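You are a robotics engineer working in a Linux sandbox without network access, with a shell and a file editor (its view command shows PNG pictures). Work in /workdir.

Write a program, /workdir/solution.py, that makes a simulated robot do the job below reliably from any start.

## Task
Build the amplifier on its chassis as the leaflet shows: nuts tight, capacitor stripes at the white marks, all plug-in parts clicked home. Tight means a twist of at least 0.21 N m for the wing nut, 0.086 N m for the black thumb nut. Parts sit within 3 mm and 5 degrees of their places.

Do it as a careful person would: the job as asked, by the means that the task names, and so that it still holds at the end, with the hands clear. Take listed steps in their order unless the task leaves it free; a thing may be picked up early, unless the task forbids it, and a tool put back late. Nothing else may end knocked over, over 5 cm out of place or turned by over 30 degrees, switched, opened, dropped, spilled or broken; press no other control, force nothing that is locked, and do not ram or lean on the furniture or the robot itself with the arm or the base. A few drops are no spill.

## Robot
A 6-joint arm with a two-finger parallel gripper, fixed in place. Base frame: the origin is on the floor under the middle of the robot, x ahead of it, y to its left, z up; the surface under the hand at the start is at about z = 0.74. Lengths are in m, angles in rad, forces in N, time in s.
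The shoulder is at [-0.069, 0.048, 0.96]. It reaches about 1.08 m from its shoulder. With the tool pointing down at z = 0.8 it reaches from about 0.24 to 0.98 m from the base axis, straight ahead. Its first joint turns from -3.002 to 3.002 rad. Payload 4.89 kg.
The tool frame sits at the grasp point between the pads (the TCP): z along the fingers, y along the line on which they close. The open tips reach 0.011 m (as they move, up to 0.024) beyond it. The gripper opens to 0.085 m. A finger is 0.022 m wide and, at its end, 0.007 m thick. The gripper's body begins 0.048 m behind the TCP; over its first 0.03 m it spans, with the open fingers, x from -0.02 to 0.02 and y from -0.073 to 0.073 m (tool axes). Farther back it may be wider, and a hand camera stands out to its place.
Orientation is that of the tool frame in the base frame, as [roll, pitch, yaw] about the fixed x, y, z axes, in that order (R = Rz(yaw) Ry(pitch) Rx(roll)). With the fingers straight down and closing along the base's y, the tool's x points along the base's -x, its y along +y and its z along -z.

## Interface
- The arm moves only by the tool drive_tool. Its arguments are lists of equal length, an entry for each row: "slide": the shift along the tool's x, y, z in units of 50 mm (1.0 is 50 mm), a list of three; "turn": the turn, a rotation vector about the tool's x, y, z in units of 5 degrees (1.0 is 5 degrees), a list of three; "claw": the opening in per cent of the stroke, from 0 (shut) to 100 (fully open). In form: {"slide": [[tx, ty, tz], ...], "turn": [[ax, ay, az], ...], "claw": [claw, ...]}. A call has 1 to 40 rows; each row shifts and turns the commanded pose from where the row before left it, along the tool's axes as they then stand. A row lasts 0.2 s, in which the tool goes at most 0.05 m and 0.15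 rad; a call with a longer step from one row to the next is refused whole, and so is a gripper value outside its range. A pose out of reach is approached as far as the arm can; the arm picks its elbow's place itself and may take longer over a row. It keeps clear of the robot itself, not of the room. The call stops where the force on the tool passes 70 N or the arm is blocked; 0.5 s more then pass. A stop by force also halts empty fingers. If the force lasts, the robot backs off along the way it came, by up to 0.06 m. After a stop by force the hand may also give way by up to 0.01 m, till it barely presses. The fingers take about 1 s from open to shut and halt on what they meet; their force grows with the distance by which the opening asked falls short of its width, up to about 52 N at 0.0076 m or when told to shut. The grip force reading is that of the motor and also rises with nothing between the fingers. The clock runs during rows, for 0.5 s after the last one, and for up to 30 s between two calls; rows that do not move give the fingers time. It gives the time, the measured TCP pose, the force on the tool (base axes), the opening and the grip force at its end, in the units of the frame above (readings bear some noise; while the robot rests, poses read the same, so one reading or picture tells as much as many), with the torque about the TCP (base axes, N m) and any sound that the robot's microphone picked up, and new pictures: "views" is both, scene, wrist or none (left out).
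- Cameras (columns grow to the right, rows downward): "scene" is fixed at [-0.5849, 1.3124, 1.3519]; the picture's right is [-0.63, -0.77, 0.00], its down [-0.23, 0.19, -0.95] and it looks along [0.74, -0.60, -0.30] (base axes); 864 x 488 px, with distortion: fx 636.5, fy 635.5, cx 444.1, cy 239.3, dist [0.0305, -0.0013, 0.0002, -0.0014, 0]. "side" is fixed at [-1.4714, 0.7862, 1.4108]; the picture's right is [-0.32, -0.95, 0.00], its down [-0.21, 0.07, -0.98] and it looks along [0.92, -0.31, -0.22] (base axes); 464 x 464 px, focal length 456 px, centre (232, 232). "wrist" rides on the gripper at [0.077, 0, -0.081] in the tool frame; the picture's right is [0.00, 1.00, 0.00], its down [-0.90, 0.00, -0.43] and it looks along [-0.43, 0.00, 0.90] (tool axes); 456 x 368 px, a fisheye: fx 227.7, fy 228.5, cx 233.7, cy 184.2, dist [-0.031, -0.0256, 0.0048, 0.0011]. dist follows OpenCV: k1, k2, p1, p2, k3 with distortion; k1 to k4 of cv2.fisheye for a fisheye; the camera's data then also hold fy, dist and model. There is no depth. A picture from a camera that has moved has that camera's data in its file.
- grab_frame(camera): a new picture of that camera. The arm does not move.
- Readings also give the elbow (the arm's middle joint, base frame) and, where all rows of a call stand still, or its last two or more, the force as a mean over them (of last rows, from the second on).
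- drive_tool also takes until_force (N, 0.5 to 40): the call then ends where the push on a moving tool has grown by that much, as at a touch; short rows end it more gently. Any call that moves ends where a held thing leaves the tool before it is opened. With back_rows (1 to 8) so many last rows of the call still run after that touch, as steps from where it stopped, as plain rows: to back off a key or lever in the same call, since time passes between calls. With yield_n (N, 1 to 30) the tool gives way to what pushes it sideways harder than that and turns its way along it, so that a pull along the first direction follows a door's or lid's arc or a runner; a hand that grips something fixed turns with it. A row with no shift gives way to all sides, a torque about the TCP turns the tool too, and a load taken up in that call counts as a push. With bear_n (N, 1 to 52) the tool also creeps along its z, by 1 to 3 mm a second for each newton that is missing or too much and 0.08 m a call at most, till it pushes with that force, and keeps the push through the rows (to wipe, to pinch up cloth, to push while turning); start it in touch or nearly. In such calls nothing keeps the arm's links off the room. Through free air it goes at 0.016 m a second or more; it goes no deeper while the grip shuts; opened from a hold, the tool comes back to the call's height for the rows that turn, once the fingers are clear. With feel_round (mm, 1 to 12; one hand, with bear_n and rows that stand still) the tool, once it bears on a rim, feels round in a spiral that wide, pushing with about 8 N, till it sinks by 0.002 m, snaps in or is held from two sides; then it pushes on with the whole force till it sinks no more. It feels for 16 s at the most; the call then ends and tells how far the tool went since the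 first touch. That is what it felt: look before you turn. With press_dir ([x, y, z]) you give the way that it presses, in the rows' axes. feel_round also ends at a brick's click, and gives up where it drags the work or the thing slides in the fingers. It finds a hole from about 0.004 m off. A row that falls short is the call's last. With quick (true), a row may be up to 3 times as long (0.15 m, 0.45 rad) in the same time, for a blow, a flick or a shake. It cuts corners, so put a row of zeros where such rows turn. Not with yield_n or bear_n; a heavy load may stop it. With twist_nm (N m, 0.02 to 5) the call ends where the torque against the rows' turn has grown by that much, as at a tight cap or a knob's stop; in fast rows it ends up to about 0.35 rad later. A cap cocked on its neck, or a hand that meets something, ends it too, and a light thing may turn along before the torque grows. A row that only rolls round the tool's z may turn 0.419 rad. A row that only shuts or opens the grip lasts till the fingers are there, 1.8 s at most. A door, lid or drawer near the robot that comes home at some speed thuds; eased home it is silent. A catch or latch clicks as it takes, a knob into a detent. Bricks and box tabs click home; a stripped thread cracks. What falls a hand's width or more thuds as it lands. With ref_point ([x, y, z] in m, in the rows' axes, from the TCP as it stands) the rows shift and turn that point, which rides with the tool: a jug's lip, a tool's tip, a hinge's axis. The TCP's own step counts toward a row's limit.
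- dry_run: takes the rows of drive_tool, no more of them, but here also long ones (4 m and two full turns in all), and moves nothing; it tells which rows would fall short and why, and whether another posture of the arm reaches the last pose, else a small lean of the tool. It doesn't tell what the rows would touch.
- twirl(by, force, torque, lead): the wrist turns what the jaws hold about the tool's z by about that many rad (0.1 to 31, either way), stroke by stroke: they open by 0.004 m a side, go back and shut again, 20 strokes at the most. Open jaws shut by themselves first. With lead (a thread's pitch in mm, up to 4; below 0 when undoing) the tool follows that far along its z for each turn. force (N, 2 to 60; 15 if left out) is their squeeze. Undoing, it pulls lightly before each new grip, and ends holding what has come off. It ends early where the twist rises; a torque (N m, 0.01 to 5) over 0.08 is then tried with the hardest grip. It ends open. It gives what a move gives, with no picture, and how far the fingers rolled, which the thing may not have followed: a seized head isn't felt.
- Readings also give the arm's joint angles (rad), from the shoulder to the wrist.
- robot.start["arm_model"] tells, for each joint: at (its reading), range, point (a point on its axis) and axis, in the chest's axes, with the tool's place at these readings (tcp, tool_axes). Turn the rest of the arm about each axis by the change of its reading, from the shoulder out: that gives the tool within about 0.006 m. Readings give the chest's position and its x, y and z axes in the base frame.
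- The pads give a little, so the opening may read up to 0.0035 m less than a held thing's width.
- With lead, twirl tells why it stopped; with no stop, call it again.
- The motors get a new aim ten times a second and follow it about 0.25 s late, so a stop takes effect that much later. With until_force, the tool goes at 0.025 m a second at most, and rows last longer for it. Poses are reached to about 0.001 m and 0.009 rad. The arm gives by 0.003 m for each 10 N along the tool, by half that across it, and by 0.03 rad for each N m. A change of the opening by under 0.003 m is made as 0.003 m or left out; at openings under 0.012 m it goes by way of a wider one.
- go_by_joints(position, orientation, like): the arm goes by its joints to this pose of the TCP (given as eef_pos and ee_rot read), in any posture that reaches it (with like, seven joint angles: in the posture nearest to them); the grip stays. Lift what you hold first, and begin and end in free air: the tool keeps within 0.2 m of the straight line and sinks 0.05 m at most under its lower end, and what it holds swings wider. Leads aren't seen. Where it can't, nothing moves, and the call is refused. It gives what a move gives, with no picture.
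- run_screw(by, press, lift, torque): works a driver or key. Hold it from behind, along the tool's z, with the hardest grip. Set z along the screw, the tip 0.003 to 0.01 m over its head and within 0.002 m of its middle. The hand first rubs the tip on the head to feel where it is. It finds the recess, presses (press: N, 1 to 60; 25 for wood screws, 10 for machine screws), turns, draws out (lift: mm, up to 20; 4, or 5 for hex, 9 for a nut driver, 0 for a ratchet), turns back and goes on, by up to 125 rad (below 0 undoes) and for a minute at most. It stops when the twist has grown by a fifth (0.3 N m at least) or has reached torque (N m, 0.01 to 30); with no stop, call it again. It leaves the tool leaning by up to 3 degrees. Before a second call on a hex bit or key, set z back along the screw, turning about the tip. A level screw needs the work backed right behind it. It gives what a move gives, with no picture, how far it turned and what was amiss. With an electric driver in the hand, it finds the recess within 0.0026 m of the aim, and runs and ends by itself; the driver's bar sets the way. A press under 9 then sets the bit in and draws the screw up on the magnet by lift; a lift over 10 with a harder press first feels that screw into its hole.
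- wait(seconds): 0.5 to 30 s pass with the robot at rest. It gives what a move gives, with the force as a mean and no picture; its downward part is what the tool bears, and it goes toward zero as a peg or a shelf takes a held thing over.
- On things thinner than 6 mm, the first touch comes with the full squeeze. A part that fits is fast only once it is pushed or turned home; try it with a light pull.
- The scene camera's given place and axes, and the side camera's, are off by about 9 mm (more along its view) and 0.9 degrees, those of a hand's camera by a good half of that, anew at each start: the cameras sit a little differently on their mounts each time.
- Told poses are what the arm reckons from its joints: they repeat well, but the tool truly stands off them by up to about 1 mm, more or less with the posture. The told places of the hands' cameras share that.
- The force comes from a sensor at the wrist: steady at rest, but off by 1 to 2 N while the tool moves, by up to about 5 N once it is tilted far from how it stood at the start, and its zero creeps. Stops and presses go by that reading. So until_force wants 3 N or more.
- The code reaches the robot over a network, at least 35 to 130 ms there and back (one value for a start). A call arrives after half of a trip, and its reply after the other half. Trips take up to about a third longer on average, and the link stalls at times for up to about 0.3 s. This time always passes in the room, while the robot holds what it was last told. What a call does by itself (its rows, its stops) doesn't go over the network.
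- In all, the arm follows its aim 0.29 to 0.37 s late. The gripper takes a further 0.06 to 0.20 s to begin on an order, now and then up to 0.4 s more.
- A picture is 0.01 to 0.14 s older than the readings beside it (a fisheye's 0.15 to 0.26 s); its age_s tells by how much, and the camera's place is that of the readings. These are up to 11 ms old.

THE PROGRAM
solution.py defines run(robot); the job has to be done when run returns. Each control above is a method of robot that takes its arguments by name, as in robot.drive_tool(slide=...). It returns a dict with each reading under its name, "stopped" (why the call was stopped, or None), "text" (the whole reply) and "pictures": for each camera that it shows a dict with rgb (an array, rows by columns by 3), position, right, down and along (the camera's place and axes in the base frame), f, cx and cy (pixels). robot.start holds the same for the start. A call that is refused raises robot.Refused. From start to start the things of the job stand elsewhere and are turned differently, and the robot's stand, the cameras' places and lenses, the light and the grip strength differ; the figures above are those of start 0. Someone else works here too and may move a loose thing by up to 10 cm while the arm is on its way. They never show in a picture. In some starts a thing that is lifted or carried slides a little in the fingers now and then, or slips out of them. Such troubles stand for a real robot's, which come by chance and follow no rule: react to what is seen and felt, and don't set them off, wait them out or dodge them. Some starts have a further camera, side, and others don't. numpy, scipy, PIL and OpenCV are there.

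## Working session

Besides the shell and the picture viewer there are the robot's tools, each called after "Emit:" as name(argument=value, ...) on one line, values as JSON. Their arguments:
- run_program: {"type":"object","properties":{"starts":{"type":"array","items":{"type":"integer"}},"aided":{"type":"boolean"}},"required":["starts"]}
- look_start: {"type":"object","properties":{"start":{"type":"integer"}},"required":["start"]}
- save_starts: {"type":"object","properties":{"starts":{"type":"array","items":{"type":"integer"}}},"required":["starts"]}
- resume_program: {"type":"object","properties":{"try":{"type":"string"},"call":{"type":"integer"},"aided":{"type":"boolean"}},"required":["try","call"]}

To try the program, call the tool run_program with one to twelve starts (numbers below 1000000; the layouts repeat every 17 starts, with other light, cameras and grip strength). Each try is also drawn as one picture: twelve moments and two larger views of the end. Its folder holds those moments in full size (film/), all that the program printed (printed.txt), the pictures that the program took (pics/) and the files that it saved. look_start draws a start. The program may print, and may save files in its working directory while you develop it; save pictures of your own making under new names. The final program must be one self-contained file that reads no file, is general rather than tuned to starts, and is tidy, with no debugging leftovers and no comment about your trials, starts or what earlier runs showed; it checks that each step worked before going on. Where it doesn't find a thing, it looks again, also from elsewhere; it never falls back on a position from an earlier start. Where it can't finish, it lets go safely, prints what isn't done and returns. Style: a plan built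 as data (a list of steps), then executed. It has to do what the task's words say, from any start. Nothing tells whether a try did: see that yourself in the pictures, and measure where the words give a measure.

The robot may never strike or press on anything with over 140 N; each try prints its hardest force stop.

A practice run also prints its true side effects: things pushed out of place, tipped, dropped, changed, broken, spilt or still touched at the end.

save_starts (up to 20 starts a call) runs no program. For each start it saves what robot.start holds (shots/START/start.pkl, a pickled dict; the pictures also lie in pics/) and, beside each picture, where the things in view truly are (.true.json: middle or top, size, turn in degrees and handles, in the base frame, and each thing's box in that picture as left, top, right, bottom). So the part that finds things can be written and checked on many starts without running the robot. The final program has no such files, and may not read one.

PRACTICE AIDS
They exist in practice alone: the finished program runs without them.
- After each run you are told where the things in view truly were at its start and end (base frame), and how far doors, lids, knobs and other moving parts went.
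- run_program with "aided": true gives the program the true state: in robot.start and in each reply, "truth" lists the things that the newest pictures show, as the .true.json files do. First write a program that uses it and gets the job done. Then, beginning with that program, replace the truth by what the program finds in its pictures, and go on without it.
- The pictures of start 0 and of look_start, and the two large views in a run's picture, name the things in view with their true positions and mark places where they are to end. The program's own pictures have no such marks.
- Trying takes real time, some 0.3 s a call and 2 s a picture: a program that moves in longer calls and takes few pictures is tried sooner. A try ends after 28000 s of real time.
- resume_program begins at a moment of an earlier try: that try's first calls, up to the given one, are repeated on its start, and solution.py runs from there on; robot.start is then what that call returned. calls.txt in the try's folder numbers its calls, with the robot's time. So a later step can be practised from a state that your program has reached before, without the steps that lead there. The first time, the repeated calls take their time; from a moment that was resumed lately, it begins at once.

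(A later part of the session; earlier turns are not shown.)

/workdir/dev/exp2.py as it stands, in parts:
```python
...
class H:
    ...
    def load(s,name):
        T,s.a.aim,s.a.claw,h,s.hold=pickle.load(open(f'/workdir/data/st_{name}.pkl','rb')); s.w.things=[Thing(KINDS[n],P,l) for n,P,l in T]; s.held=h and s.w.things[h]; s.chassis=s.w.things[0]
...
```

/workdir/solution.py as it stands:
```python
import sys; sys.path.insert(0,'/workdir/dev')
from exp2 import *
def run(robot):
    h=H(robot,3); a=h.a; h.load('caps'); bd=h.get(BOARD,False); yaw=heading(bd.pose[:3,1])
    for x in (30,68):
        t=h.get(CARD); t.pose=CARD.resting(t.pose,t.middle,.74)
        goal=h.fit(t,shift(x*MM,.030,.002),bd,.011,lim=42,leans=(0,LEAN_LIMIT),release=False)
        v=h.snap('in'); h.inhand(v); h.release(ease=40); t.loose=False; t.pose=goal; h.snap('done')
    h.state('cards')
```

```bash
cd /workdir; for r in 027 028 029 030 031 032; do echo "== $r"; cut -c1-520 runs/${r}_start3/printed.txt | grep -v "^clock\|^eef\|^ee_\|^joint\|^chest\|^elbow" | head -32; done; python - <<'E'
import pickle
d=pickle.load(open('/workdir/shots/3/start.pkl','rb'))
print(d.keys()); print(d['text'][:1200]); print(d['arm_model'])
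E
```

```text
== 027
[('capacitor', [425.3, -390.9, 752.6], [1.0, 0.0, 0.0]), ('capacitor', [716.8, -241.0, 752.6], [1.0, 0.0, -0.0]), ('amplifier card', [400.4, -124.8, 747.2], [1.0, 0.0, -0.0]), ('amplifier card', [384.2, -206.2, 747.2], [1.0, -0.0, 0.0]), ('control board', [565.0, -468.0, 755.5], [0.0, 0.0, 1.0]), ('grey knob', [532.0, -396.0, 748.0], [0.0, 0.0, 1.0]), ('grey knob', [826.0, -164.0, 748.0], [0.0, 0.0, 1.0])]
capacitor scores [-18.1, -17.2, 25.9] hover d [-0.0, 1.4, 0.0] lean 30 gap 0.0247 F [0.3, 0.6, 1.1] [0.3, 0.5, 1.3] closing moved [-0.1, 0.0, 0.6]
  in hand [-0.4, 0.2, 0.0] [-0.1, 1.2, -0.0] -0.05
  probe 1.7:-0 0.7:0 -0.6:0 -1.0:2 -0.9:4 
capacitor scores [-3.6, -1.7, 29.4] hover d [0.0, -0.8, -0.0] lean 0 gap 0.0239 F [0.1, 0.1, 0.5] [0.1, 0.2, 0.8] closing moved [0.0, 0.3, 0.0]
  in hand [0.2, 0.0, -0.0] [-0.3, 0.8, 0.0] 0.33
  base moved [-0.2, 0.3, 0.0] 0.32
  probe 9.6:-0 8.8:0 7.5:0 6.4:0 6.4:0 5.4:0 4.3:0 3.2:0 2.1:0 1.1:0 1.0:3 1.0:6 1.0:8 1.0:11 1.0:13(-2,1) 1.0:16(-2,2) 0.9:18(-3,2) 0.9:21(-4,2) 0.8:23(-5,2) 0.8:26(-6,3) 0.7:28(-6,3) 0.6:31(-7,4) 0.5:31(-7,4) 0.5:33(-7,4) 0.4:36(-8,4) 0.4:38(-6,6) 0.3:40(-6,6) -0.3:41(-7,6) -0.8:42(-6,5) -1.9:42(-6,4) -1.9:45(-6,4) 
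capacitor scores [1.8, -11.4, 16.8] hover d [-0.2, -0.3, 0.0] lean 30 gap 0.0247 F [-0.6, -1.0, 1.6] [-0.5, -1.0, 2.0] closing moved [-0.1, -0.8, -0.1]
  in hand [-0.3, 0.0, -0.0] [0.3, 1.3, 0.1] 0.02
  probe 1.9:-0 1.1:0 -0.2:0 -1.0:0 -1.1:3 
capacitor scores [-12.5, -12.3, 15.4] hover d [0.3, -0.1, -0.0] lean 0 gap 0.0247 F [0.5, 0.3, -0.4] [0.6, 0.4, -0.0] closing moved [0.2, 0.1, -0.0]
  in hand [0.4, 0.1, 0.1] [-0.4, 0.1, 0.0] 0.36
  base moved [0.2, -0.4, 0.0] 0.58
  probe 10.1:-0 8.9:-1 8.3:1 7.9:1 7.4:3 7.1:4 6.4:7 6.3:8 6.0:10(-2,1) 5.8:12(-2,1) 4.6:13(-2,1) 4.3:15(-3,1) 4.3:16(-3,1) 4.0:18(-3,2) 0.7:13(-2,1)[[('heard', 'snap')]] 0.7:16(-3,1) 0.7:19(-4,1) 0.7:22(-4,2) 0.7:24(-4,2) 0.7:27(-5,2) 0.6:30(-5,3) 0.6:30(-5,3) 0.6:33(-6,3) 0.5:36(-7,3) -0.0:38(-7,4) -1.4:37(-6,3) -1.5:38(-7,4) -2.1:39(-7,4) -2.1:43(-8,5) -2.2:46(-8,5) 
state caps clock 1811.6
amplifier card scores [40.1, 5.8, 15.4] hover d [-0.8, 0.2, 0.0] lean 30 gap 0.038 F [0.9, 1.8, -1.3] [0.6, 2.0, 2.6] closing moved [-0.3, 0.4, 0.9]
  in hand [-0.1, 0.5, -1.1] [-0.2, -4.9, -0.1] 0.3
  base moved [-0.5, 0.3, 0.0] 0.16
  probe 9.7:0 8.7:0 7.8:1 6.8:1 5.5:1 4.7:1 4.7:1 3.5:0 2.5:1 2.1:4 2.0:8 2.0:12 2.1:15 
  probe 8.2:0 7.1:0 6.1:0 5.0:0 4.4:0 3.3:0 2.3:0 1.3:0 0.2:1 -1.0:0 -1.7:0 -2.9:1 -3.9:0 -4.8:0 -5.8:0 -6.8:-0 -7.9:0 -8.8:0 -9.8:0 -10.9:1 -12.0:1 -12.8:1 -13.7:0 -14.8:0 -15.9:0 -16.9:0 -18.0:0 -19.0:1 
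amplifier card scores [16.6, -8.5, 0.2] hover d [0.2, 0.8, 0.0] lean 30 gap 0.038 F [1.2, 1.2, 0.5] [0.7, 1.2, 3.8] closing moved [0.0, -0.7, 0.3]
  in hand [-0.3, 0.4, -0.1] [-0.1, 0.1, -0.1] 0.2
  base moved [0.1, 0.8, 0.0] 0.33
  probe 11.5:1 10.4:1 9.6:1 8.2:1 7.8:2 7.6:5(-2,-3) 7.4:8(-2,-3) 7.1:9(-2,-3) 6.0:11(-1,-3) 5.6:12(-1,-5) 4.9:14(-0,-6) 
  probe 7.9:-0 6.8:0 5.7:0 4.7:0 3.9:0 2.8:-0 1.8:0 0.9:-0 -0.0:-0 -1.0:-0 -2.2:-0 -3.2:-0 -3.9:0 -5.1:0 -6.1:-0 -7.1:-0 -8.0:-0 -9.0:0 -10.0:-0 -11.1:-0 -12.1:0 -12.9:0 -14.0:0 -15.2:0 -15.6:1 -15.7:3 -15.8:6 -15.9:8 
state cards clock 2022.3
control board scores [46.4, 43.6, 47.8] hover d [0.0, -0.2, -0.0] lean 0 gap 0.0127 F [0.4, -0.3, 0.4] [0.4, -0.2, 0.4] closing moved [0.3, 0.1, -0.0]
  in hand [0.0, -0.3, 0.5] [0.1, -0.0, -0.1] 0.47
  base moved [0.7, -1.0, -0.0] 0.19
  probe 7.0:0 6.0:1 5.0:1 4.8:3 4.8:4 4.0:6 4.0:10(1,5) 3.9:12(0,6) 0.5:8(-0,7)[[('heard', 'snap')]] 0.5:8(-3,6) 0.5:11(-4,6) 0.5:14(-4,6) 0.5:16(-5,7) 0.5:19(-5,7) 0.5:22(-6,8) 0.5:25(-6,8) 0.5:27(-7,8) 0.5:30(-7,9) 0.4:33(-8,9) 0.4:35(-8,9) 0.4:38(-9,10) 0.2:39(-8,7) -0.6:40(-7,7) -0.7:43(-8,8) -0.7:45(-8,8) 
state control clock 2088.5
== 028
Traceback (most recent call last):
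  File "solution.py", line 8, in run
    goal=h.fit(t,shift(x*MM,.030,.002),bd,.011,lim=42,leans=(0,LEAN_LIMIT),release=False,pick=above)
  File "/workdir/dev/exp2.py", line 69, in fit
    m=s.take(t,lambda:[up(base.pose@seat,pre)],leans,**k); goal=s.hover(up(m.goal,-pre),base,max(h,.02))
  File "/workdir/dev/exp2.py", line 33, in take
    M=s.p.moves(t,goals(),leans); m=M[0] if pick is None else [m for m in M if pick(m)][0]; t.pose=m.source
                                                              ~~~~~~~~~~~~~~~~~~~~~~~~~^^^
IndexError: list index out of range
== 029
amplifier card scores [65.2, 34.9, 44.3] hover d [-0.2, 0.1, 0.0] lean 30 gap 0.038 F [1.4, 1.2, -0.9] [1.5, 1.2, -0.1] closing moved [0.0, -0.1, 0.2]
  in hand [0.0, 0.2, -0.8] [-0.3, -1.7, -0.1] 0.21
  base moved [-0.4, 0.8, 0.0] 0.12
  probe 10.0:-0 9.0:0 8.0:0 7.1:1 5.9:0 5.0:0 3.8:0 2.9:0 1.7:0 0.8:1 0.9:4 0.8:7 0.8:10 0.8:13 0.8:17 1.0:21 0.9:24 1.0:28 1.0:31 0.9:34 1.0:38 1.1:42(-2,1) 1.1:45(-2,1) 
  in hand [-1.9, -0.0, -0.5] [0.2, 0.8, 0.1] -0.1
amplifier card scores [34.4, 6.4, -29.6] hover d [-0.9, 0.4, 0.0] lean 30 gap 0.038 F [1.0, 1.2, 0.6] [1.0, 1.1, 3.0] closing moved [0.0, -0.5, -0.1]
  in hand [0.1, 0.4, -0.1] [-0.4, -1.0, -0.3] -0.1
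  base moved [0.0, -0.1, 0.0] 0.25
  probe 10.2:0 8.9:0 7.9:0 6.6:-0 5.8:-0 4.8:-0 3.7:-0 2.6:-0 1.7:-1 0.6:-0 0.3:2 0.3:3 0.3:6 0.3:10 0.1:13(-1,2) 0.1:16(-1,2) 0.1:19(-1,3) 0.2:23(-4,2) 0.1:26(-4,3) 0.1:29(-3,1) 0.3:33(-3,1) 0.3:37(-4,2) 0.3:40(-4,2) 0.3:44(-4,3) 
  in hand [-0.2, 0.2, -0.2] [0.0, -1.0, 0.0] 0.32
state cards clock 1954.5
control board scores [47.1, 45.7, 46.1] hover d [0.0, -0.0, -0.0] lean 0 gap 0.0127 F [0.4, 0.5, -0.0] [0.4, 0.6, 0.0] closing moved [0.1, 0.6, -0.1]
  in hand [-0.1, -0.2, 0.5] [0.0, -0.1, 0.1] 0.51
  base moved [0.9, -0.6, 0.0] 0.06
  probe 7.1:0 5.7:0 4.9:0 4.7:2 4.7:3 4.3:6(0,5) 4.1:9(-1,5) 4.0:12(-1,7) 0.6:8(-1,7)[[('heard', 'snap')]] 0.7:8(-1,7) 0.6:11(-4,7) 0.6:14(-5,7) 0.6:17(-5,8) 0.6:19(-6,8) 0.6:22(-6,9) 0.6:25(-7,9) 0.6:27(-7,9) 
state control clock 2010.1
grey knob scores [50.1, 43.8, 31.1] hover d [0.1, 0.0, -0.0] lean 0 gap 0.0151 F [0.2, 0.3, -0.2] [0.2, 0.2, 0.0] closing moved [-2.8, -0.4, -0.0]
  in hand [-2.6, 0.1, -0.1] [-0.0, -0.5, -0.0] 0.41
  base moved [-0.0, 0.1, 0.0] 0.34
  probe 12.5:0 11.6:-0 10.4:-0 9.6:-0 8.6:0 7.7:0 6.5:0 5.5:0 4.6:0 3.6:0 2.8:1 2.7:3 2.7:5 2.6:8(-2,2) 2.6:10 2.5:13(-2,2) 2.5:14(-3,2) 2.4:16(-3,2) 2.3:18(-3,1) 2.1:21(-3,1) 1.3:22(-4,1)[[('heard', 'snap')]] 1.3:24(-5,4) 1.3:27(-5,4) 1.2:30(-6,4) 1.1:32(-6,5) 1.0:35(-7,5) 0.5:37(-7,5) 0.5:37(-6,3) -0.9:38(-6,3) -1.5:39(-5,2) -2.6:39(-5,3) -3.8:39(-5,3) -4.6:39(-8,1) -6.2:37(-5,3) 
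grey knob scores [49.0, 48.2, 20.6] hover d [0.4, 0.5, -0.0] lean 0 gap 0.0151 F [0.6, 0.0, 0.7] [0.7, 0.0, 0.8] closing moved [-0.2, 0.4, -0.0]
  in hand [-0.2, 0.2, 0.0] [-0.0, -0.5, -0.0] 0.36
  base moved [0.4, -0.0, 0.0] 0.26
  probe 12.9:0 11.9:0 11.0:-0 9.8:-0 9.0:-0 7.8:-0 7.0:-0 6.0:-0 4.9:-0 3.9:-0 2.9:-1 2.7:2 2.6:5 2.5:7 2.5:10 2.5:10 2.5:13 2.4:16(-2,1) 2.4:18 2.3:21 2.3:23(-2,0) 2.2:26(-3,1) 1.2:27(-4,1)[[('heard', 'snap')]] 1.2:29(-4,1) 1.1:31(-4,1) 0.9:34(-4,2) 0.7:36(-5,2) 0.2:38(-5,2) -0.3:38(-5,2) -1.8:38(-5,2) -2.2:38(-6,3) -3.5:38(-6,3) -4.3:38(-6,3) -5.2:39(-7,3) 
orange knob scores [32.3, 25.8, -6.7] hover d [-0.2, -0.1, -0.0] lean 0 gap 0.0148 F [0.6, -0.1, 0.6] [0.6, -0.1, 0.8] closing moved [-2.2, 0.1, -0.0]
  in hand [-2.2, -0.1, -0.1] [-0.0, -0.7, 0.0] 0.0
  base moved [0.0, -0.3, 0.0] 0.37
  probe 13.3:0 12.1:0 11.4:-0 10.4:0 9.6:1 8.1:1 7.1:-0 6.3:0 5.4:0 3.9:0 3.4:-0 3.0:2 2.9:5 2.7:8 2.7:10 2.7:10 2.7:13 2.6:16 2.6:19 2.6:21(-2,-0) 2.5:24(-3,0) 2.5:26(-4,1) 1.4:27(-5,1)[[('heard', 'snap')]] 1.4:29(-4,1) 1.4:32(-5,2) 1.4:34(-5,2) 1.3:37(-6,2) 0.6:38(-6,2) -0.8:38(-5,2) -1.5:38(-5,2) -2.6:38(-5,2) -3.3:38(-5,2) -4.7:38(-5,2) -4.7:40(-5,2) 
state knobs clock 2258.3
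== 030
1 205 -0.7 [149.1, 35.0, 54.7]
2 250 -0.7 [148.8, 1.4, 69.8]
3 295 -0.7 [148.6, -32.9, 57.7]
4 340 -0.5 [165.6, -20.8, 23.4]
5 385 -0.5 [165.5, -16.6, 9.1]
6 430 -0.5 [165.4, -2.5, 2.5]
7 -116 -0.7 [149.6, 47.9, 20.2]
8 -71 -0.5 [165.4, 16.7, 35.9]
9 19 -0.5 [165.7, -13.0, 37.9]
10 109 -0.7 [149.2, -35.1, -10.3]
== 031
1 160 0.8 [72.8, -157.9, 20.1]
2 205 0.8 [71.9, -110.8, -90.5]
3 250 0.8 [72.5, 2.1, -135.3]
4 295 0.5 [116.1, 92.8, -69.5]
5 385 0.8 [72.0, 110.0, 134.7]
6 430 0.8 [72.3, -1.9, 179.9]
7 -116 0.8 [71.9, -156.7, 20.1]
8 -71 0.8 [72.4, -109.5, -90.3]
9 64 0.8 [72.5, 157.7, 24.9]
10 109 0.8 [72.1, 110.1, 135.5]
11 199 0.7 [87.6, -107.2, 127.0]
== 032
amplifier card scores [60.6, 57.2, 66.5] hover d [0.0, 0.0, 0.0] lean 30 gap 0.038 F [1.0, 1.3, -1.7] [1.1, 1.3, -1.2] closing moved [-0.0, -0.2, -0.0]
  in hand [0.1, -0.3, 0.1] [0.2, -0.8, 0.0] 0.52
  base moved [-0.4, 0.7, 0.0] 0.16
  probe 10.2:0 9.3:0 8.6:2 8.2:3 7.4:5 7.0:7 6.9:9 6.6:13 6.2:16(-1,2) 5.5:15(-2,2) 5.3:17(-2,2) 4.8:20(-2,2) 4.3:23(-2,2) 4.2:24(-2,2) 1.1:17(-2,2)[[('heard', 'snap')]] 1.1:21(-2,2) 1.0:24(-3,2) 1.0:27(-2,3) 1.1:30(-3,3) 0.9:33(-3,2) 0.7:36(-4,-0) 0.1:39(-5,-1) -0.5:39(-3,-3) -1.1:42(-4,-5) -1.2:43(-4,-4) 
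  in hand [-1.3, -0.2, 0.3] [-0.1, 0.9, -0.0] 0.25
amplifier card scores [47.6, 40.0, 14.7] hover d [-0.2, 0.1, -0.0] lean 30 gap 0.038 F [1.2, 1.5, 0.2] [1.2, 1.4, 0.5] closing moved [-0.1, -1.0, 0.1]
  in hand [-0.1, 0.1, -0.1] [-0.1, 0.4, -0.0] 0.47
  base moved [0.2, -0.1, 0.0] 0.3
  probe 9.7:0 8.6:1 8.4:2 8.1:3 7.3:5 7.1:6 6.9:9 6.5:12 5.6:12 5.0:15 4.7:17(-0,2) 1.5:12[[('heard', 'snap')]] 1.5:15 1.5:18 1.4:18 1.4:21 1.4:24(0,2) 1.2:27(0,2) 1.1:30(-0,2) 1.2:34(-3,1) 0.6:36(-2,-0) -0.3:36(-2,-2) -0.2:38(-2,-4) -0.8:40(-2,-5) -0.9:42(-2,-4) 
  in hand [0.6, 0.1, -0.1] [0.1, 1.9, 0.2] 0.4
state cards clock 1961.0
dict_keys(['stopped', 'text', 'clock', 'eef_pos', 'ee_rot', 'ft_force', 'torque', 'finger_gap', 'gripper_force', 'joint angles', 'elbow', 'chest position', 'chest axes', 'pictures', 'arm_model'])
clock: 0.0
eef_pos: [0.5756, -0.2598, 1.0447]
ee_rot: [-3.14, 0.0, -3.14]
ft_force: [0.0, 0.0, 0.0]
torque: [0.0, 0.0, 0.0]
finger_gap: 0.0853
gripper_force: 0.0
joint angles: [-0.702, 0.188, 0.0, 1.616, 1.806, 1.573, -0.702]
elbow: [0.1259, -0.0459, 1.377]
chest position: [0.0002, -0.0001, 0.96]
chest axes: [[1.0, 0.0004, 0.0], [-0.0004, 1.0, 0.0], [0.0, 0.0, 1.0]]
{'at': [-0.7011, 0.18937, 0.0, 1.61617, 1.80711, 1.57237, -0.70197], 'range': [[-2.96706, 2.96706], [-1.65806, 1.95477], [0.0, 0.0], [0.03491, 2.86234], [-1.15192, 4.76475], [-2.96706, 2.96706], [-3.05433, 3.05433]], 'point': [[0.06, 0.0, 0.0], [0.149, 0.1055, 0.0], [0.149, 0.1055, 0.0], [0.1256, -0.0462, 0.4174], [0.417, -0.2922, 0.3262], [0.4989, -0.1951, 0.3262], [0.5753, -0.2598, 0.2264]], 'axis': [[0.0, 0.0, 1.0], [0.645, 0.7642, 0.0], [0.0, 0.0, 0.0], [0.645, 0.7642, 0.0], [-0.645, -0.7642, 0.0], [-0.7642, 0.645, -0.0017], [0.0003, -0.0022, -1.0]], 'slides': [False, False, False, False, False, False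, False], 'tcp': [0.5754, -0.2601, 0.0844], 'tool_axes': [[-1.0, -0.0009, -0.0003], [-0.0009, 1.0, -0.0022], [0.0003, -0.0022, -1.0]]}
```

```bash
cd /workdir; cat runs/019_start3/solution.py; cut -c1-400 runs/019_start3/printed.txt | sort | uniq -c | sort -rn | head; cat runs/026_start3/solution.py; cat runs/018_start3/solution.py;  cut -c1-300 runs/018_start3/printed.txt | tail -12
```

```text
import sys; sys.path.insert(0,'/workdir/dev')
from exp2 import *
def run(robot):
    h=H(robot,3); a=h.a; h.load('nut2on'); bd=h.get(BOARD,False); t=h.held
    P=a.pose@inverse(h.hold); base=place_of(P)-[0,0,.005]; yaw=heading(-a.pose[:3,0]); yaw=heading(h.chassis.pose[:3,1])+(math.pi if abs(wrapped(yaw-heading(h.chassis.pose[:3,1])))>1.6 else 0)
    base[:2]=a.pose[:2,3]
    a.grip(.020); turned=0; log=[]
    def T(turned,ang): return pointing_down(base+[0,0,.013+max(0,.005-turned*.0008/math.tau)+tip_depth(.016)],yaw+ang)
    a.go_exactly(T(0,.36)); t0=a.reply['clock']
    for k in range(70):
        a.grip(.0135)
        y0=a.reply['joint angles'][-1]
        ok=a.follow([a.aim@turn(.72*Z)],pace=.12,rest=1,loaded=True,twist_nm=.08); d=a.reply['joint angles'][-1]-y0; turned+=d
        log.append(f"{d:.2f}/{a.reply['torque'][2]:.2f}/{length(a.force[:2]):.0f}"+('' if ok else '!'))
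        if not ok:
            if k<3 or turned>30: print(a.stopped)
            L=[]
            for _ in range(5): a.follow([],rest=1,loaded=True); L.append(a.reply['torque'][2])
            log.append(str(L))
            if np.mean(L)>.15: break
        a.grip(.020); a.follow([T(turned,.36)],pace=.12)
    print(' '.join(log),turned,a.gap,a.reply['clock']-t0)
    a.grip(.020); h.held=None; a.follow([up(a.aim,.05)],rest=2); t.loose=False; t.pose=bd.pose@shift(-.096,.061,.002); h.snap('n'); h.state('nut2done')
     13 stopped in row 3: the torque grew by the amount asked; the commanded pose is now the measured one
      2 stopped in row 3: the held thing left the tool; the commanded pose is now the measured one
      2 stopped in row 2: the torque grew by the amount asked; the commanded pose is now the measured one
      1 state nut2done clock 1270.1
      1 0.73/0.03/3 0.72/0.03/0 0.72/0.02/0 0.72/0.04/0 0.72/0.02/1! [0.01, 0.01, 0.02, 0.01, 0.01] 0.72/0.03/0 0.72/0.04/1! [0.04, 0.04, 0.04, 0.04, 0.04] 0.72/0.01/1 0.72/0.04/0 0.72/0.02/1 0.71/0.01/1 0.72/0.02/1 0.73/0.02/1 0.72/0.02/1 0.72/0.02/0 0.72/0.01/1 0.72/0.02/1 0.72/0.01/1! [0.01, 0.01, 0.01, 0.01, 0.0] 0.72/0.04/0 0.72/0.04/2 0.71/0.01/0 0.72/0.02/0! [0.03, 0.04, 0.04, 0.04, 0.04] 0.72/0.04
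import sys; sys.path.insert(0,'/workdir/dev')
from exp2 import *
def run(robot):
    h=H(robot,3); a=h.a; h.load('fuses'); bd=h.get(BOARD,False); yaw=heading(bd.pose[:3,1])
    def tr(): print([(t['centre'],t['yaw'],t['tilt'],t['foot_top_z']) for t in robot.grab_frame(camera='wrist')['truth'] if 'ceramic' in t['name']])
    def at(y,z,yw,lean=0):
        c=carry(bd.pose,[-.066,y,z]); return pointing_down(c,yw,lean)@shift(0,0,.001-tip_depth(.032))
    def redo(y,y0,y1,lean):
        T=at(y,.0142,y0,lean); a.grip(.040); h.travel(up(T,.03)); tr(); a.go_exactly(up(T,.004)); a.go_exactly(T); a.grip(0); a.follow([up(T,.03)]); print(a.gap)
        T=at(y,.0145,y1); h.travel(up(T,.03)); a.go_exactly(up(T,.004)); a.go_exactly(T); a.grip(.039); a.follow([up(T,.03)],rest=2); tr()
        poke(h,carry(bd.pose,[-.066,y,.015]),yaw,lim=45); tr()
    y0=yaw if abs(a.kinematics.joints(at(-.019,.014,yaw),-1)[5])<1.6 else yaw+math.pi
    redo(-.019,y0+math.pi/2*0,y0,14*DEG)
    redo(-.041,y0,y0,-14*DEG)
import sys; sys.path.insert(0,'/workdir/dev')
from exp2 import *
def run(robot):
    h=H(robot,3); a=h.a; h.load('nut2'); bd=h.get(BOARD,False); t=h.held; goal=bd.pose@shift(-.096,.061,.002)
    def z(): return f3(place_of(a.pose@inverse(h.hold))-place_of(goal),1e3)
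    a.follow([up(a.aim,.004)],rest=2); print(z(),a.reply['clock'])
    a.follow([],rest=1,bear_n=8,feel_round=3); print(a.reply['text'],z())
    a.follow([],rest=3); print(a.force,z()); h.snap('f'); h.state('nut2on')
    for k in range(3):
        r=robot.twirl(by=31,force=15,torque=.15,lead=.7); a.note(r); a.aim=a.pose; print(extra(r),a.gap,'z',z(),a.force)
        if r['stopped']: break
    a.claw=100*a.gap/STROKE; h.held=None; a.follow([up(a.aim,.05)],rest=2); t.loose=False; t.pose=goal; h.snap('n'); h.state('nut2done')
gripper_force: 59.4
joint angles: [-0.25, 0.436, 0.0, 2.046, 2.499, 1.573, -0.237]
elbow: [0.236, -0.0379, 1.3449]
joints allow a turn about the tool's z of: [3.142, -2.793]
the tool went since the first touch: [-0.0025, 0.0015, -0.002]
chest position: [0.0002, -0.0001, 0.96]
chest axes: [[1.0, 0.0001, 0.0], [-0.0001, 1.0, 0.0], [0.0, 0.0, 1.0]]
stopped in row 1: it sank and bears again, or is held from two sides; the commanded pose is now the measured one [-2.1, 1.4, 5.3]
[-0.13 -0.98  0.13] [-2.1, 1.4, 5.3]
state nut2on clock 815.2
[('stopped', 'the grip shut on nothing'), ('fingers rolled', 3.648), ('strokes', 5)] 0.0281 z [4.7, -2.8, 8.1] [ 0.39 -0.13  0.03]
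state nut2done clock 880.4
```

```bash
cd /workdir; python - <<'E'
import pickle,glob,collections
c=collections.Counter()
for f in glob.glob('data/*/truth.pkl'):
    for t in pickle.load(open(f,'rb')): c[t['name']]+=1
print(c)
E
cut -c1-2500 runs/019_start3/printed.txt | grep "^0.73"; cat runs/015_start3/solution.py; tail -22 runs/015_start3/printed.txt | cut -c1-200; cat runs/014_start3/solution.py;  tail -8 runs/014_start3/printed.txt | cut -c1-200
```

```text
Counter({'black thumb nut': 34, 'striped capacitor': 34, 'red amplifier card': 34, 'white ceramic fuse': 34, 'grey ribbed knob': 28, 'rubber pad': 17, 'ring transformer': 17, 'clamp disc': 17, 'green main board': 17, 'wing nut': 17, 'yellow fuse cover': 17, 'blue relay': 17, 'blue control board': 17, 'orange ribbed knob': 5, 'disc rest': 4, 'stereo amplifier leaflet': 1, 'scrap tray': 1})
0.73/0.03/3 0.72/0.03/0 0.72/0.02/0 0.72/0.04/0 0.72/0.02/1! [0.01, 0.01, 0.02, 0.01, 0.01] 0.72/0.03/0 0.72/0.04/1! [0.04, 0.04, 0.04, 0.04, 0.04] 0.72/0.01/1 0.72/0.04/0 0.72/0.02/1 0.71/0.01/1 0.72/0.02/1 0.73/0.02/1 0.72/0.02/1 0.72/0.02/0 0.72/0.01/1 0.72/0.02/1 0.72/0.01/1! [0.01, 0.01, 0.01, 0.01, 0.0] 0.72/0.04/0 0.72/0.04/2 0.71/0.01/0 0.72/0.02/0! [0.03, 0.04, 0.04, 0.04, 0.04] 0.72/0.04/1 0.72/0.01/1 0.72/0.03/2 0.71/0.01/0 0.71/0.01/0 0.72/0.01/1 0.72/0.02/0 0.72/0.00/1 0.72/0.01/0! [0.02, 0.02, 0.01, 0.02, 0.01] 0.73/0.04/3 0.72/0.03/2! [0.03, 0.02, 0.03, 0.03, 0.04] 0.72/0.00/1 0.72/0.01/1 0.72/0.01/1 0.72/0.01/1 0.72/0.01/1 0.72/0.00/0 0.72/0.02/0! [0.0, 0.0, 0.0, 0.01, 0.01] 0.72/0.00/1 0.72/0.03/1! [0.04, 0.04, 0.03, 0.04, 0.04] 0.72/0.02/1 0.72/0.02/1 0.72/0.01/1 0.72/0.00/1 0.72/0.01/1 0.72/0.00/0 0.72/0.02/1 0.72/0.00/1 0.72/0.00/0 0.72/0.00/0! [0.0, 0.0, 0.0, 0.0, 0.0] 0.72/0.07/3 0.23/-0.01/0! [0.01, -0.01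, 0.01, -0.01, 0.02] 0.24/0.00/0! [0.0, 0.0, 0.0, 0.0, 0.0] 0.68/-0.05/0! [0.02, 0.02, 0.03, 0.04, 0.02] 0.03/-0.10/0! [0.01, 0.0, -0.01, 0.0, -0.01] 0.12/0.04/1! [0.11, 0.09, 0.08, 0.08, 0.1] 0.16/0.03/1! [0.07, 0.05, 0.07, 0.07, 0.09] 0.24/0.02/0! [0.07, 0.06, 0.07, 0.06, 0.07] 0.39/-0.04/0! [0.05, 0.03, 0.03, 0.03, 0.05] 0.73/-0.02/0 0.22/0.04/1! [0.07, 0.07, 0.08, 0.08, 0.08] 0.31/0.01/1! [0.05, 0.07, 0.06, 0.05, 0.07] 0.72/0.00/0 0.26/0.00/0! [0.05, 0.05, 0.04, 0.06, 0.06] 0.34/-0.03/1! [0.0, 0.02, 0.0, 0.01, 0.0] 0.21/-0.01/1! [0.01, 0.01, 0.0, 0.02, 0.0] 0.27/-0.01/0! [0.01, 0.0, 0.0, 0.02, 0.02] 0.65/-0.04/0! [0.03, 0.04, 0.02, 0.03, 0.03] 43.959000000000024 0.0203 447.9000000000001
import sys; sys.path.insert(0,'/workdir/dev')
from exp2 import *
def run(robot):
    h=H(robot,3); a=h.a; h.load('wingon'); a.aim=a.pose; a.claw=100*a.gap/STROKE
    seat=h.chassis.pose@shift(-.118,0,.046)
    yaw=heading(-a.pose[:3,0])
    T=pointing_down(place_of(seat)+[0,0,.010+tip_depth(.0035)],yaw+math.pi/2)
    a.follow([up(a.aim,.02)]); a.follow([up(T,.02)]); a.grip(.016); a.go_exactly(T); a.grip(0); a.follow([],rest=3,loaded=True); print(a.gap,a.reply['torque'],a.force)
    for k in range(70):
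        a.follow([a.aim@turn(.027*Z)],rest=3,loaded=True); print(k,a.reply['ee_rot'][2],a.reply['torque'],a.gap,extra(a.reply))
48 2.971 [-0.02, 0.29, 0.9] 0.0036 
49 2.942 [0.06, 0.16, 0.95] 0.0036 
50 2.916 [0.04, 0.22, 0.96] 0.0036 
51 2.89 [0.09, 0.13, 0.96] 0.0036 
52 2.864 [0.03, 0.32, 0.97] 0.0036 
53 2.838 [0.1, 0.34, 1.05] 0.0036 
54 2.81 [0.06, 0.1, 1.04] 0.0036 
55 2.784 [0.01, 0.09, 1.09] 0.0036 
56 2.756 [-0.12, -0.3, 1.01] 0.0036 
57 2.728 [-0.11, -0.22, 1.09] 0.0036 
58 2.706 [-0.03, -0.02, 1.05] 0.0036 
59 2.675 [0.06, 0.21, 1.11] 0.0036 
60 2.649 [-0.04, 0.09, 1.1] 0.0036 
61 2.622 [-0.17, -0.18, 1.16] 0.0036 
62 2.594 [-0.03, 0.02, 1.14] 0.0036 
63 2.565 [-0.13, -0.27, 1.14] 0.0036 
64 2.541 [-0.02, -0.13, 1.13] 0.0036 
65 2.511 [0.11, 0.19, 1.14] 0.0036 
66 2.489 [0.02, 0.04, 1.14] 0.0036 
67 2.457 [0.08, 0.07, 1.14] 0.0039 
68 2.435 [-0.14, -0.19, 1.13] 0.0036 
69 2.405 [0.15, 0.29, 1.17] 0.0039 
import sys; sys.path.insert(0,'/workdir/dev')
from exp2 import *
def run(robot):
    h=H(robot,3); a=h.a; h.load('wingon'); a.aim=a.pose; a.claw=100*a.gap/STROKE
    t=h.held; v=h.snap('a'); best=[]
    for k in range(12):
        P=h.chassis.pose@shift(-.118,0,.046)@turn(k*15*DEG*Z); best.append(fit_pose([v],t.kind.solids,P,(.001,.001,.001,1e-6,1e-6,.3),h.w.scene(place_of(P),[t])))
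    P,s=max(best,key=lambda b:b[1]); h.draw(v,t.kind,P,name='w'); print(s,as_six(inverse(h.chassis.pose)@P),as_six(inverse(a.pose@inverse(h.hold))@P))
    a.grip(0); a.follow([],rest=3,loaded=True); print(a.gap,a.reply['torque'])
    for k in range(60):
        a.follow([a.aim@turn(.02*Z)],rest=3,loaded=True); print(k,a.reply['ee_rot'][2],a.reply['torque'],a.gap,[ (q,a.reply[q]) for q in a.reply if q not in ('stopped', 'text', 'clock', 'eef_pos', 'ee_rot', 'ft_force', 'mean force', 'torque', 'finger_gap', 'gripper_force', 'joint angles', 'elbow', 'chest position', 'chest axes','pictures',"joints allow a turn about the tool's z of")] or '')
52 1.637 [-0.02, 0.01, 0.24] 0.0117 
53 1.621 [0.11, -0.03, 0.2] 0.0117 
54 1.6 [-0.02, 0.12, 0.27] 0.0117 
55 1.58 [0.06, 0.11, 0.24] 0.0117 
56 1.557 [-0.07, 0.04, 0.23] 0.0117 
57 1.537 [-0.09, 0.01, 0.29] 0.0117 
58 1.517 [-0.12, -0.03, 0.2] 0.0117 
59 1.496 [0.04, 0.1, 0.21] 0.0117 
```

```bash
cd /workdir; cat runs/013_start3/solution.py; cut -c1-420 runs/013_start3/printed.txt | head -40; cat runs/021_start3/solution.py; cat runs/022_start3/solution.py
```

```text
import sys; sys.path.insert(0,'/workdir/dev')
from exp2 import *
def run(robot):
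    h=H(robot,3); a=h.a; h.load('wing')
    t=h.get(WING_NUT)
    goal=h.fit(t,shift(-.118,0,.046),h.chassis,.011,lim=8,release=False)
    h.state('wingon')
    for k in range(3):
        r=robot.twirl(by=31,force=15,torque=.25,lead=.7); a.note(r); a.aim=a.pose; print(r['text']); print(list(r)); print('z',((a.pose@inverse(h.hold))[2,3]-goal[2,3])*1e3)
        h.snap('tw')
        if 'tight' in r['text'] or r['stopped']: break
wing nut scores [17.9, 8.7, 9.4] hover d [-0.0, -0.1, 0.0] lean 0 gap 0.032 F [0.1, -0.7, -0.6] [0.0, -0.7, -0.4] closing moved [-0.3, 0.4, -0.0]
  in hand [0.5, 0.4, 0.0] [0.7, 0.0, 0.1] 0.44
  base moved [-0.3, -0.2, 0.0] 0.52
  probe 10.0:0 8.9:0 7.8:0 6.9:-0 6.0:-0 4.9:1(-2,-1) 4.9:3 4.9:6(-4,-2) 4.9:8(-4,-2) 
state wingon clock 192.2
clock: 261.5
eef_pos: [0.5386, 0.0682, 0.8163]
ee_rot: [3.134, -0.01, 0.354]
ft_force: [0.6, 0.0, -0.3]
mean force: [0.46, -0.02, -0.22]
torque: [0.0, 0.08, 0.02]
finger_gap: 0.0476
gripper_force: 0.1
joint angles: [-0.14, 0.29, 0.0, 2.194, 2.498, 1.573, 2.649]
elbow: [0.1818, -0.01, 1.3672]
chest position: [0.0002, -0.0001, 0.96]
chest axes: [[1.0, 0.0, 0.0], [0.0, 1.0, 0.0], [0.0, 0.0, 1.0]]
fingers rolled: 18.5
strokes: 7
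['stopped', 'text', 'clock', 'eef_pos', 'ee_rot', 'ft_force', 'mean force', 'torque', 'finger_gap', 'gripper_force', 'joint angles', 'elbow', 'chest position', 'chest axes', 'fingers rolled', 'strokes', 'pictures']
z 3.9541687358477517
clock: 327.5
eef_pos: [0.5388, 0.0681, 0.8152]
ee_rot: [3.136, -0.005, 0.359]
ft_force: [0.1, 0.0, -0.5]
mean force: [0.15, 0.17, -0.51]
torque: [0.0, 0.01, 0.02]
finger_gap: 0.0476
gripper_force: 0.0
joint angles: [-0.138, 0.295, 0.0, 2.189, 2.489, 1.574, 2.644]
elbow: [0.183, -0.0102, 1.3671]
chest position: [0.0002, -0.0001, 0.96]
chest axes: [[1.0, 0.0, 0.0], [0.0, 1.0, 0.0], [0.0, 0.0, 1.0]]
fingers rolled: 15.708
strokes: 6
['stopped', 'text', 'clock', 'eef_pos', 'ee_rot', 'ft_force', 'mean force', 'torque', 'finger_gap', 'gripper_force', 'joint angles', 'elbow', 'chest position', 'chest axes', 'fingers rolled', 'strokes', 'pictures']
z 2.8473382176590345
clock: 364.1
eef_pos: [0.5389, 0.0683, 0.8155]
ee_rot: [-3.137, 0.005, 2.695]
import sys; sys.path.insert(0,'/workdir/dev')
from exp2 import *
def run(robot):
    h=H(robot,3); a=h.a; h.load('nut2done'); a.aim=a.pose; a.claw=100*a.gap/STROKE; bd=h.get(BOARD,False)
    a.follow([up(a.aim,.05)],rest=2)
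    for y in (-19,-41):
        t=h.get(FUSE); seat=shift(-.050,y*MM,.015)@X_UP
        h.fit(t,seat,bd,.003,lim=40); print(a.reply['text'][-200:])
    h.state('fuses')
    t=h.get(RELAY); h.stand(t,t.middle)
    h.fit(t,shift(-.066,.028,.002),bd,.008,lim=45)
    h.state('relay')
    t=h.get(COVER); h.fit(t,shift(-.066,-.030,.002),bd,.014,lim=45)
    h.state('cover')
import sys; sys.path.insert(0,'/workdir/dev')
from exp2 import *
def run(robot):
    h=H(robot,3); a=h.a; h.load('fuses'); bd=h.get(BOARD,False); yaw=heading(bd.pose[:3,1])
    for y in (-19,-41): poke(h,carry(bd.pose,[-.066,y*MM,.015]),yaw)
    h.snap('p')
    poke(h,carry(bd.pose,[-.066,0,.002]),yaw+math.pi/2,lim=5)
    poke(h,carry(h.chassis.pose,[0,.0805,.0395]),yaw,lim=5)
    poke(h,carry(h.chassis.pose,[.047+.096,-.061,.042]),yaw,lim=5)
```

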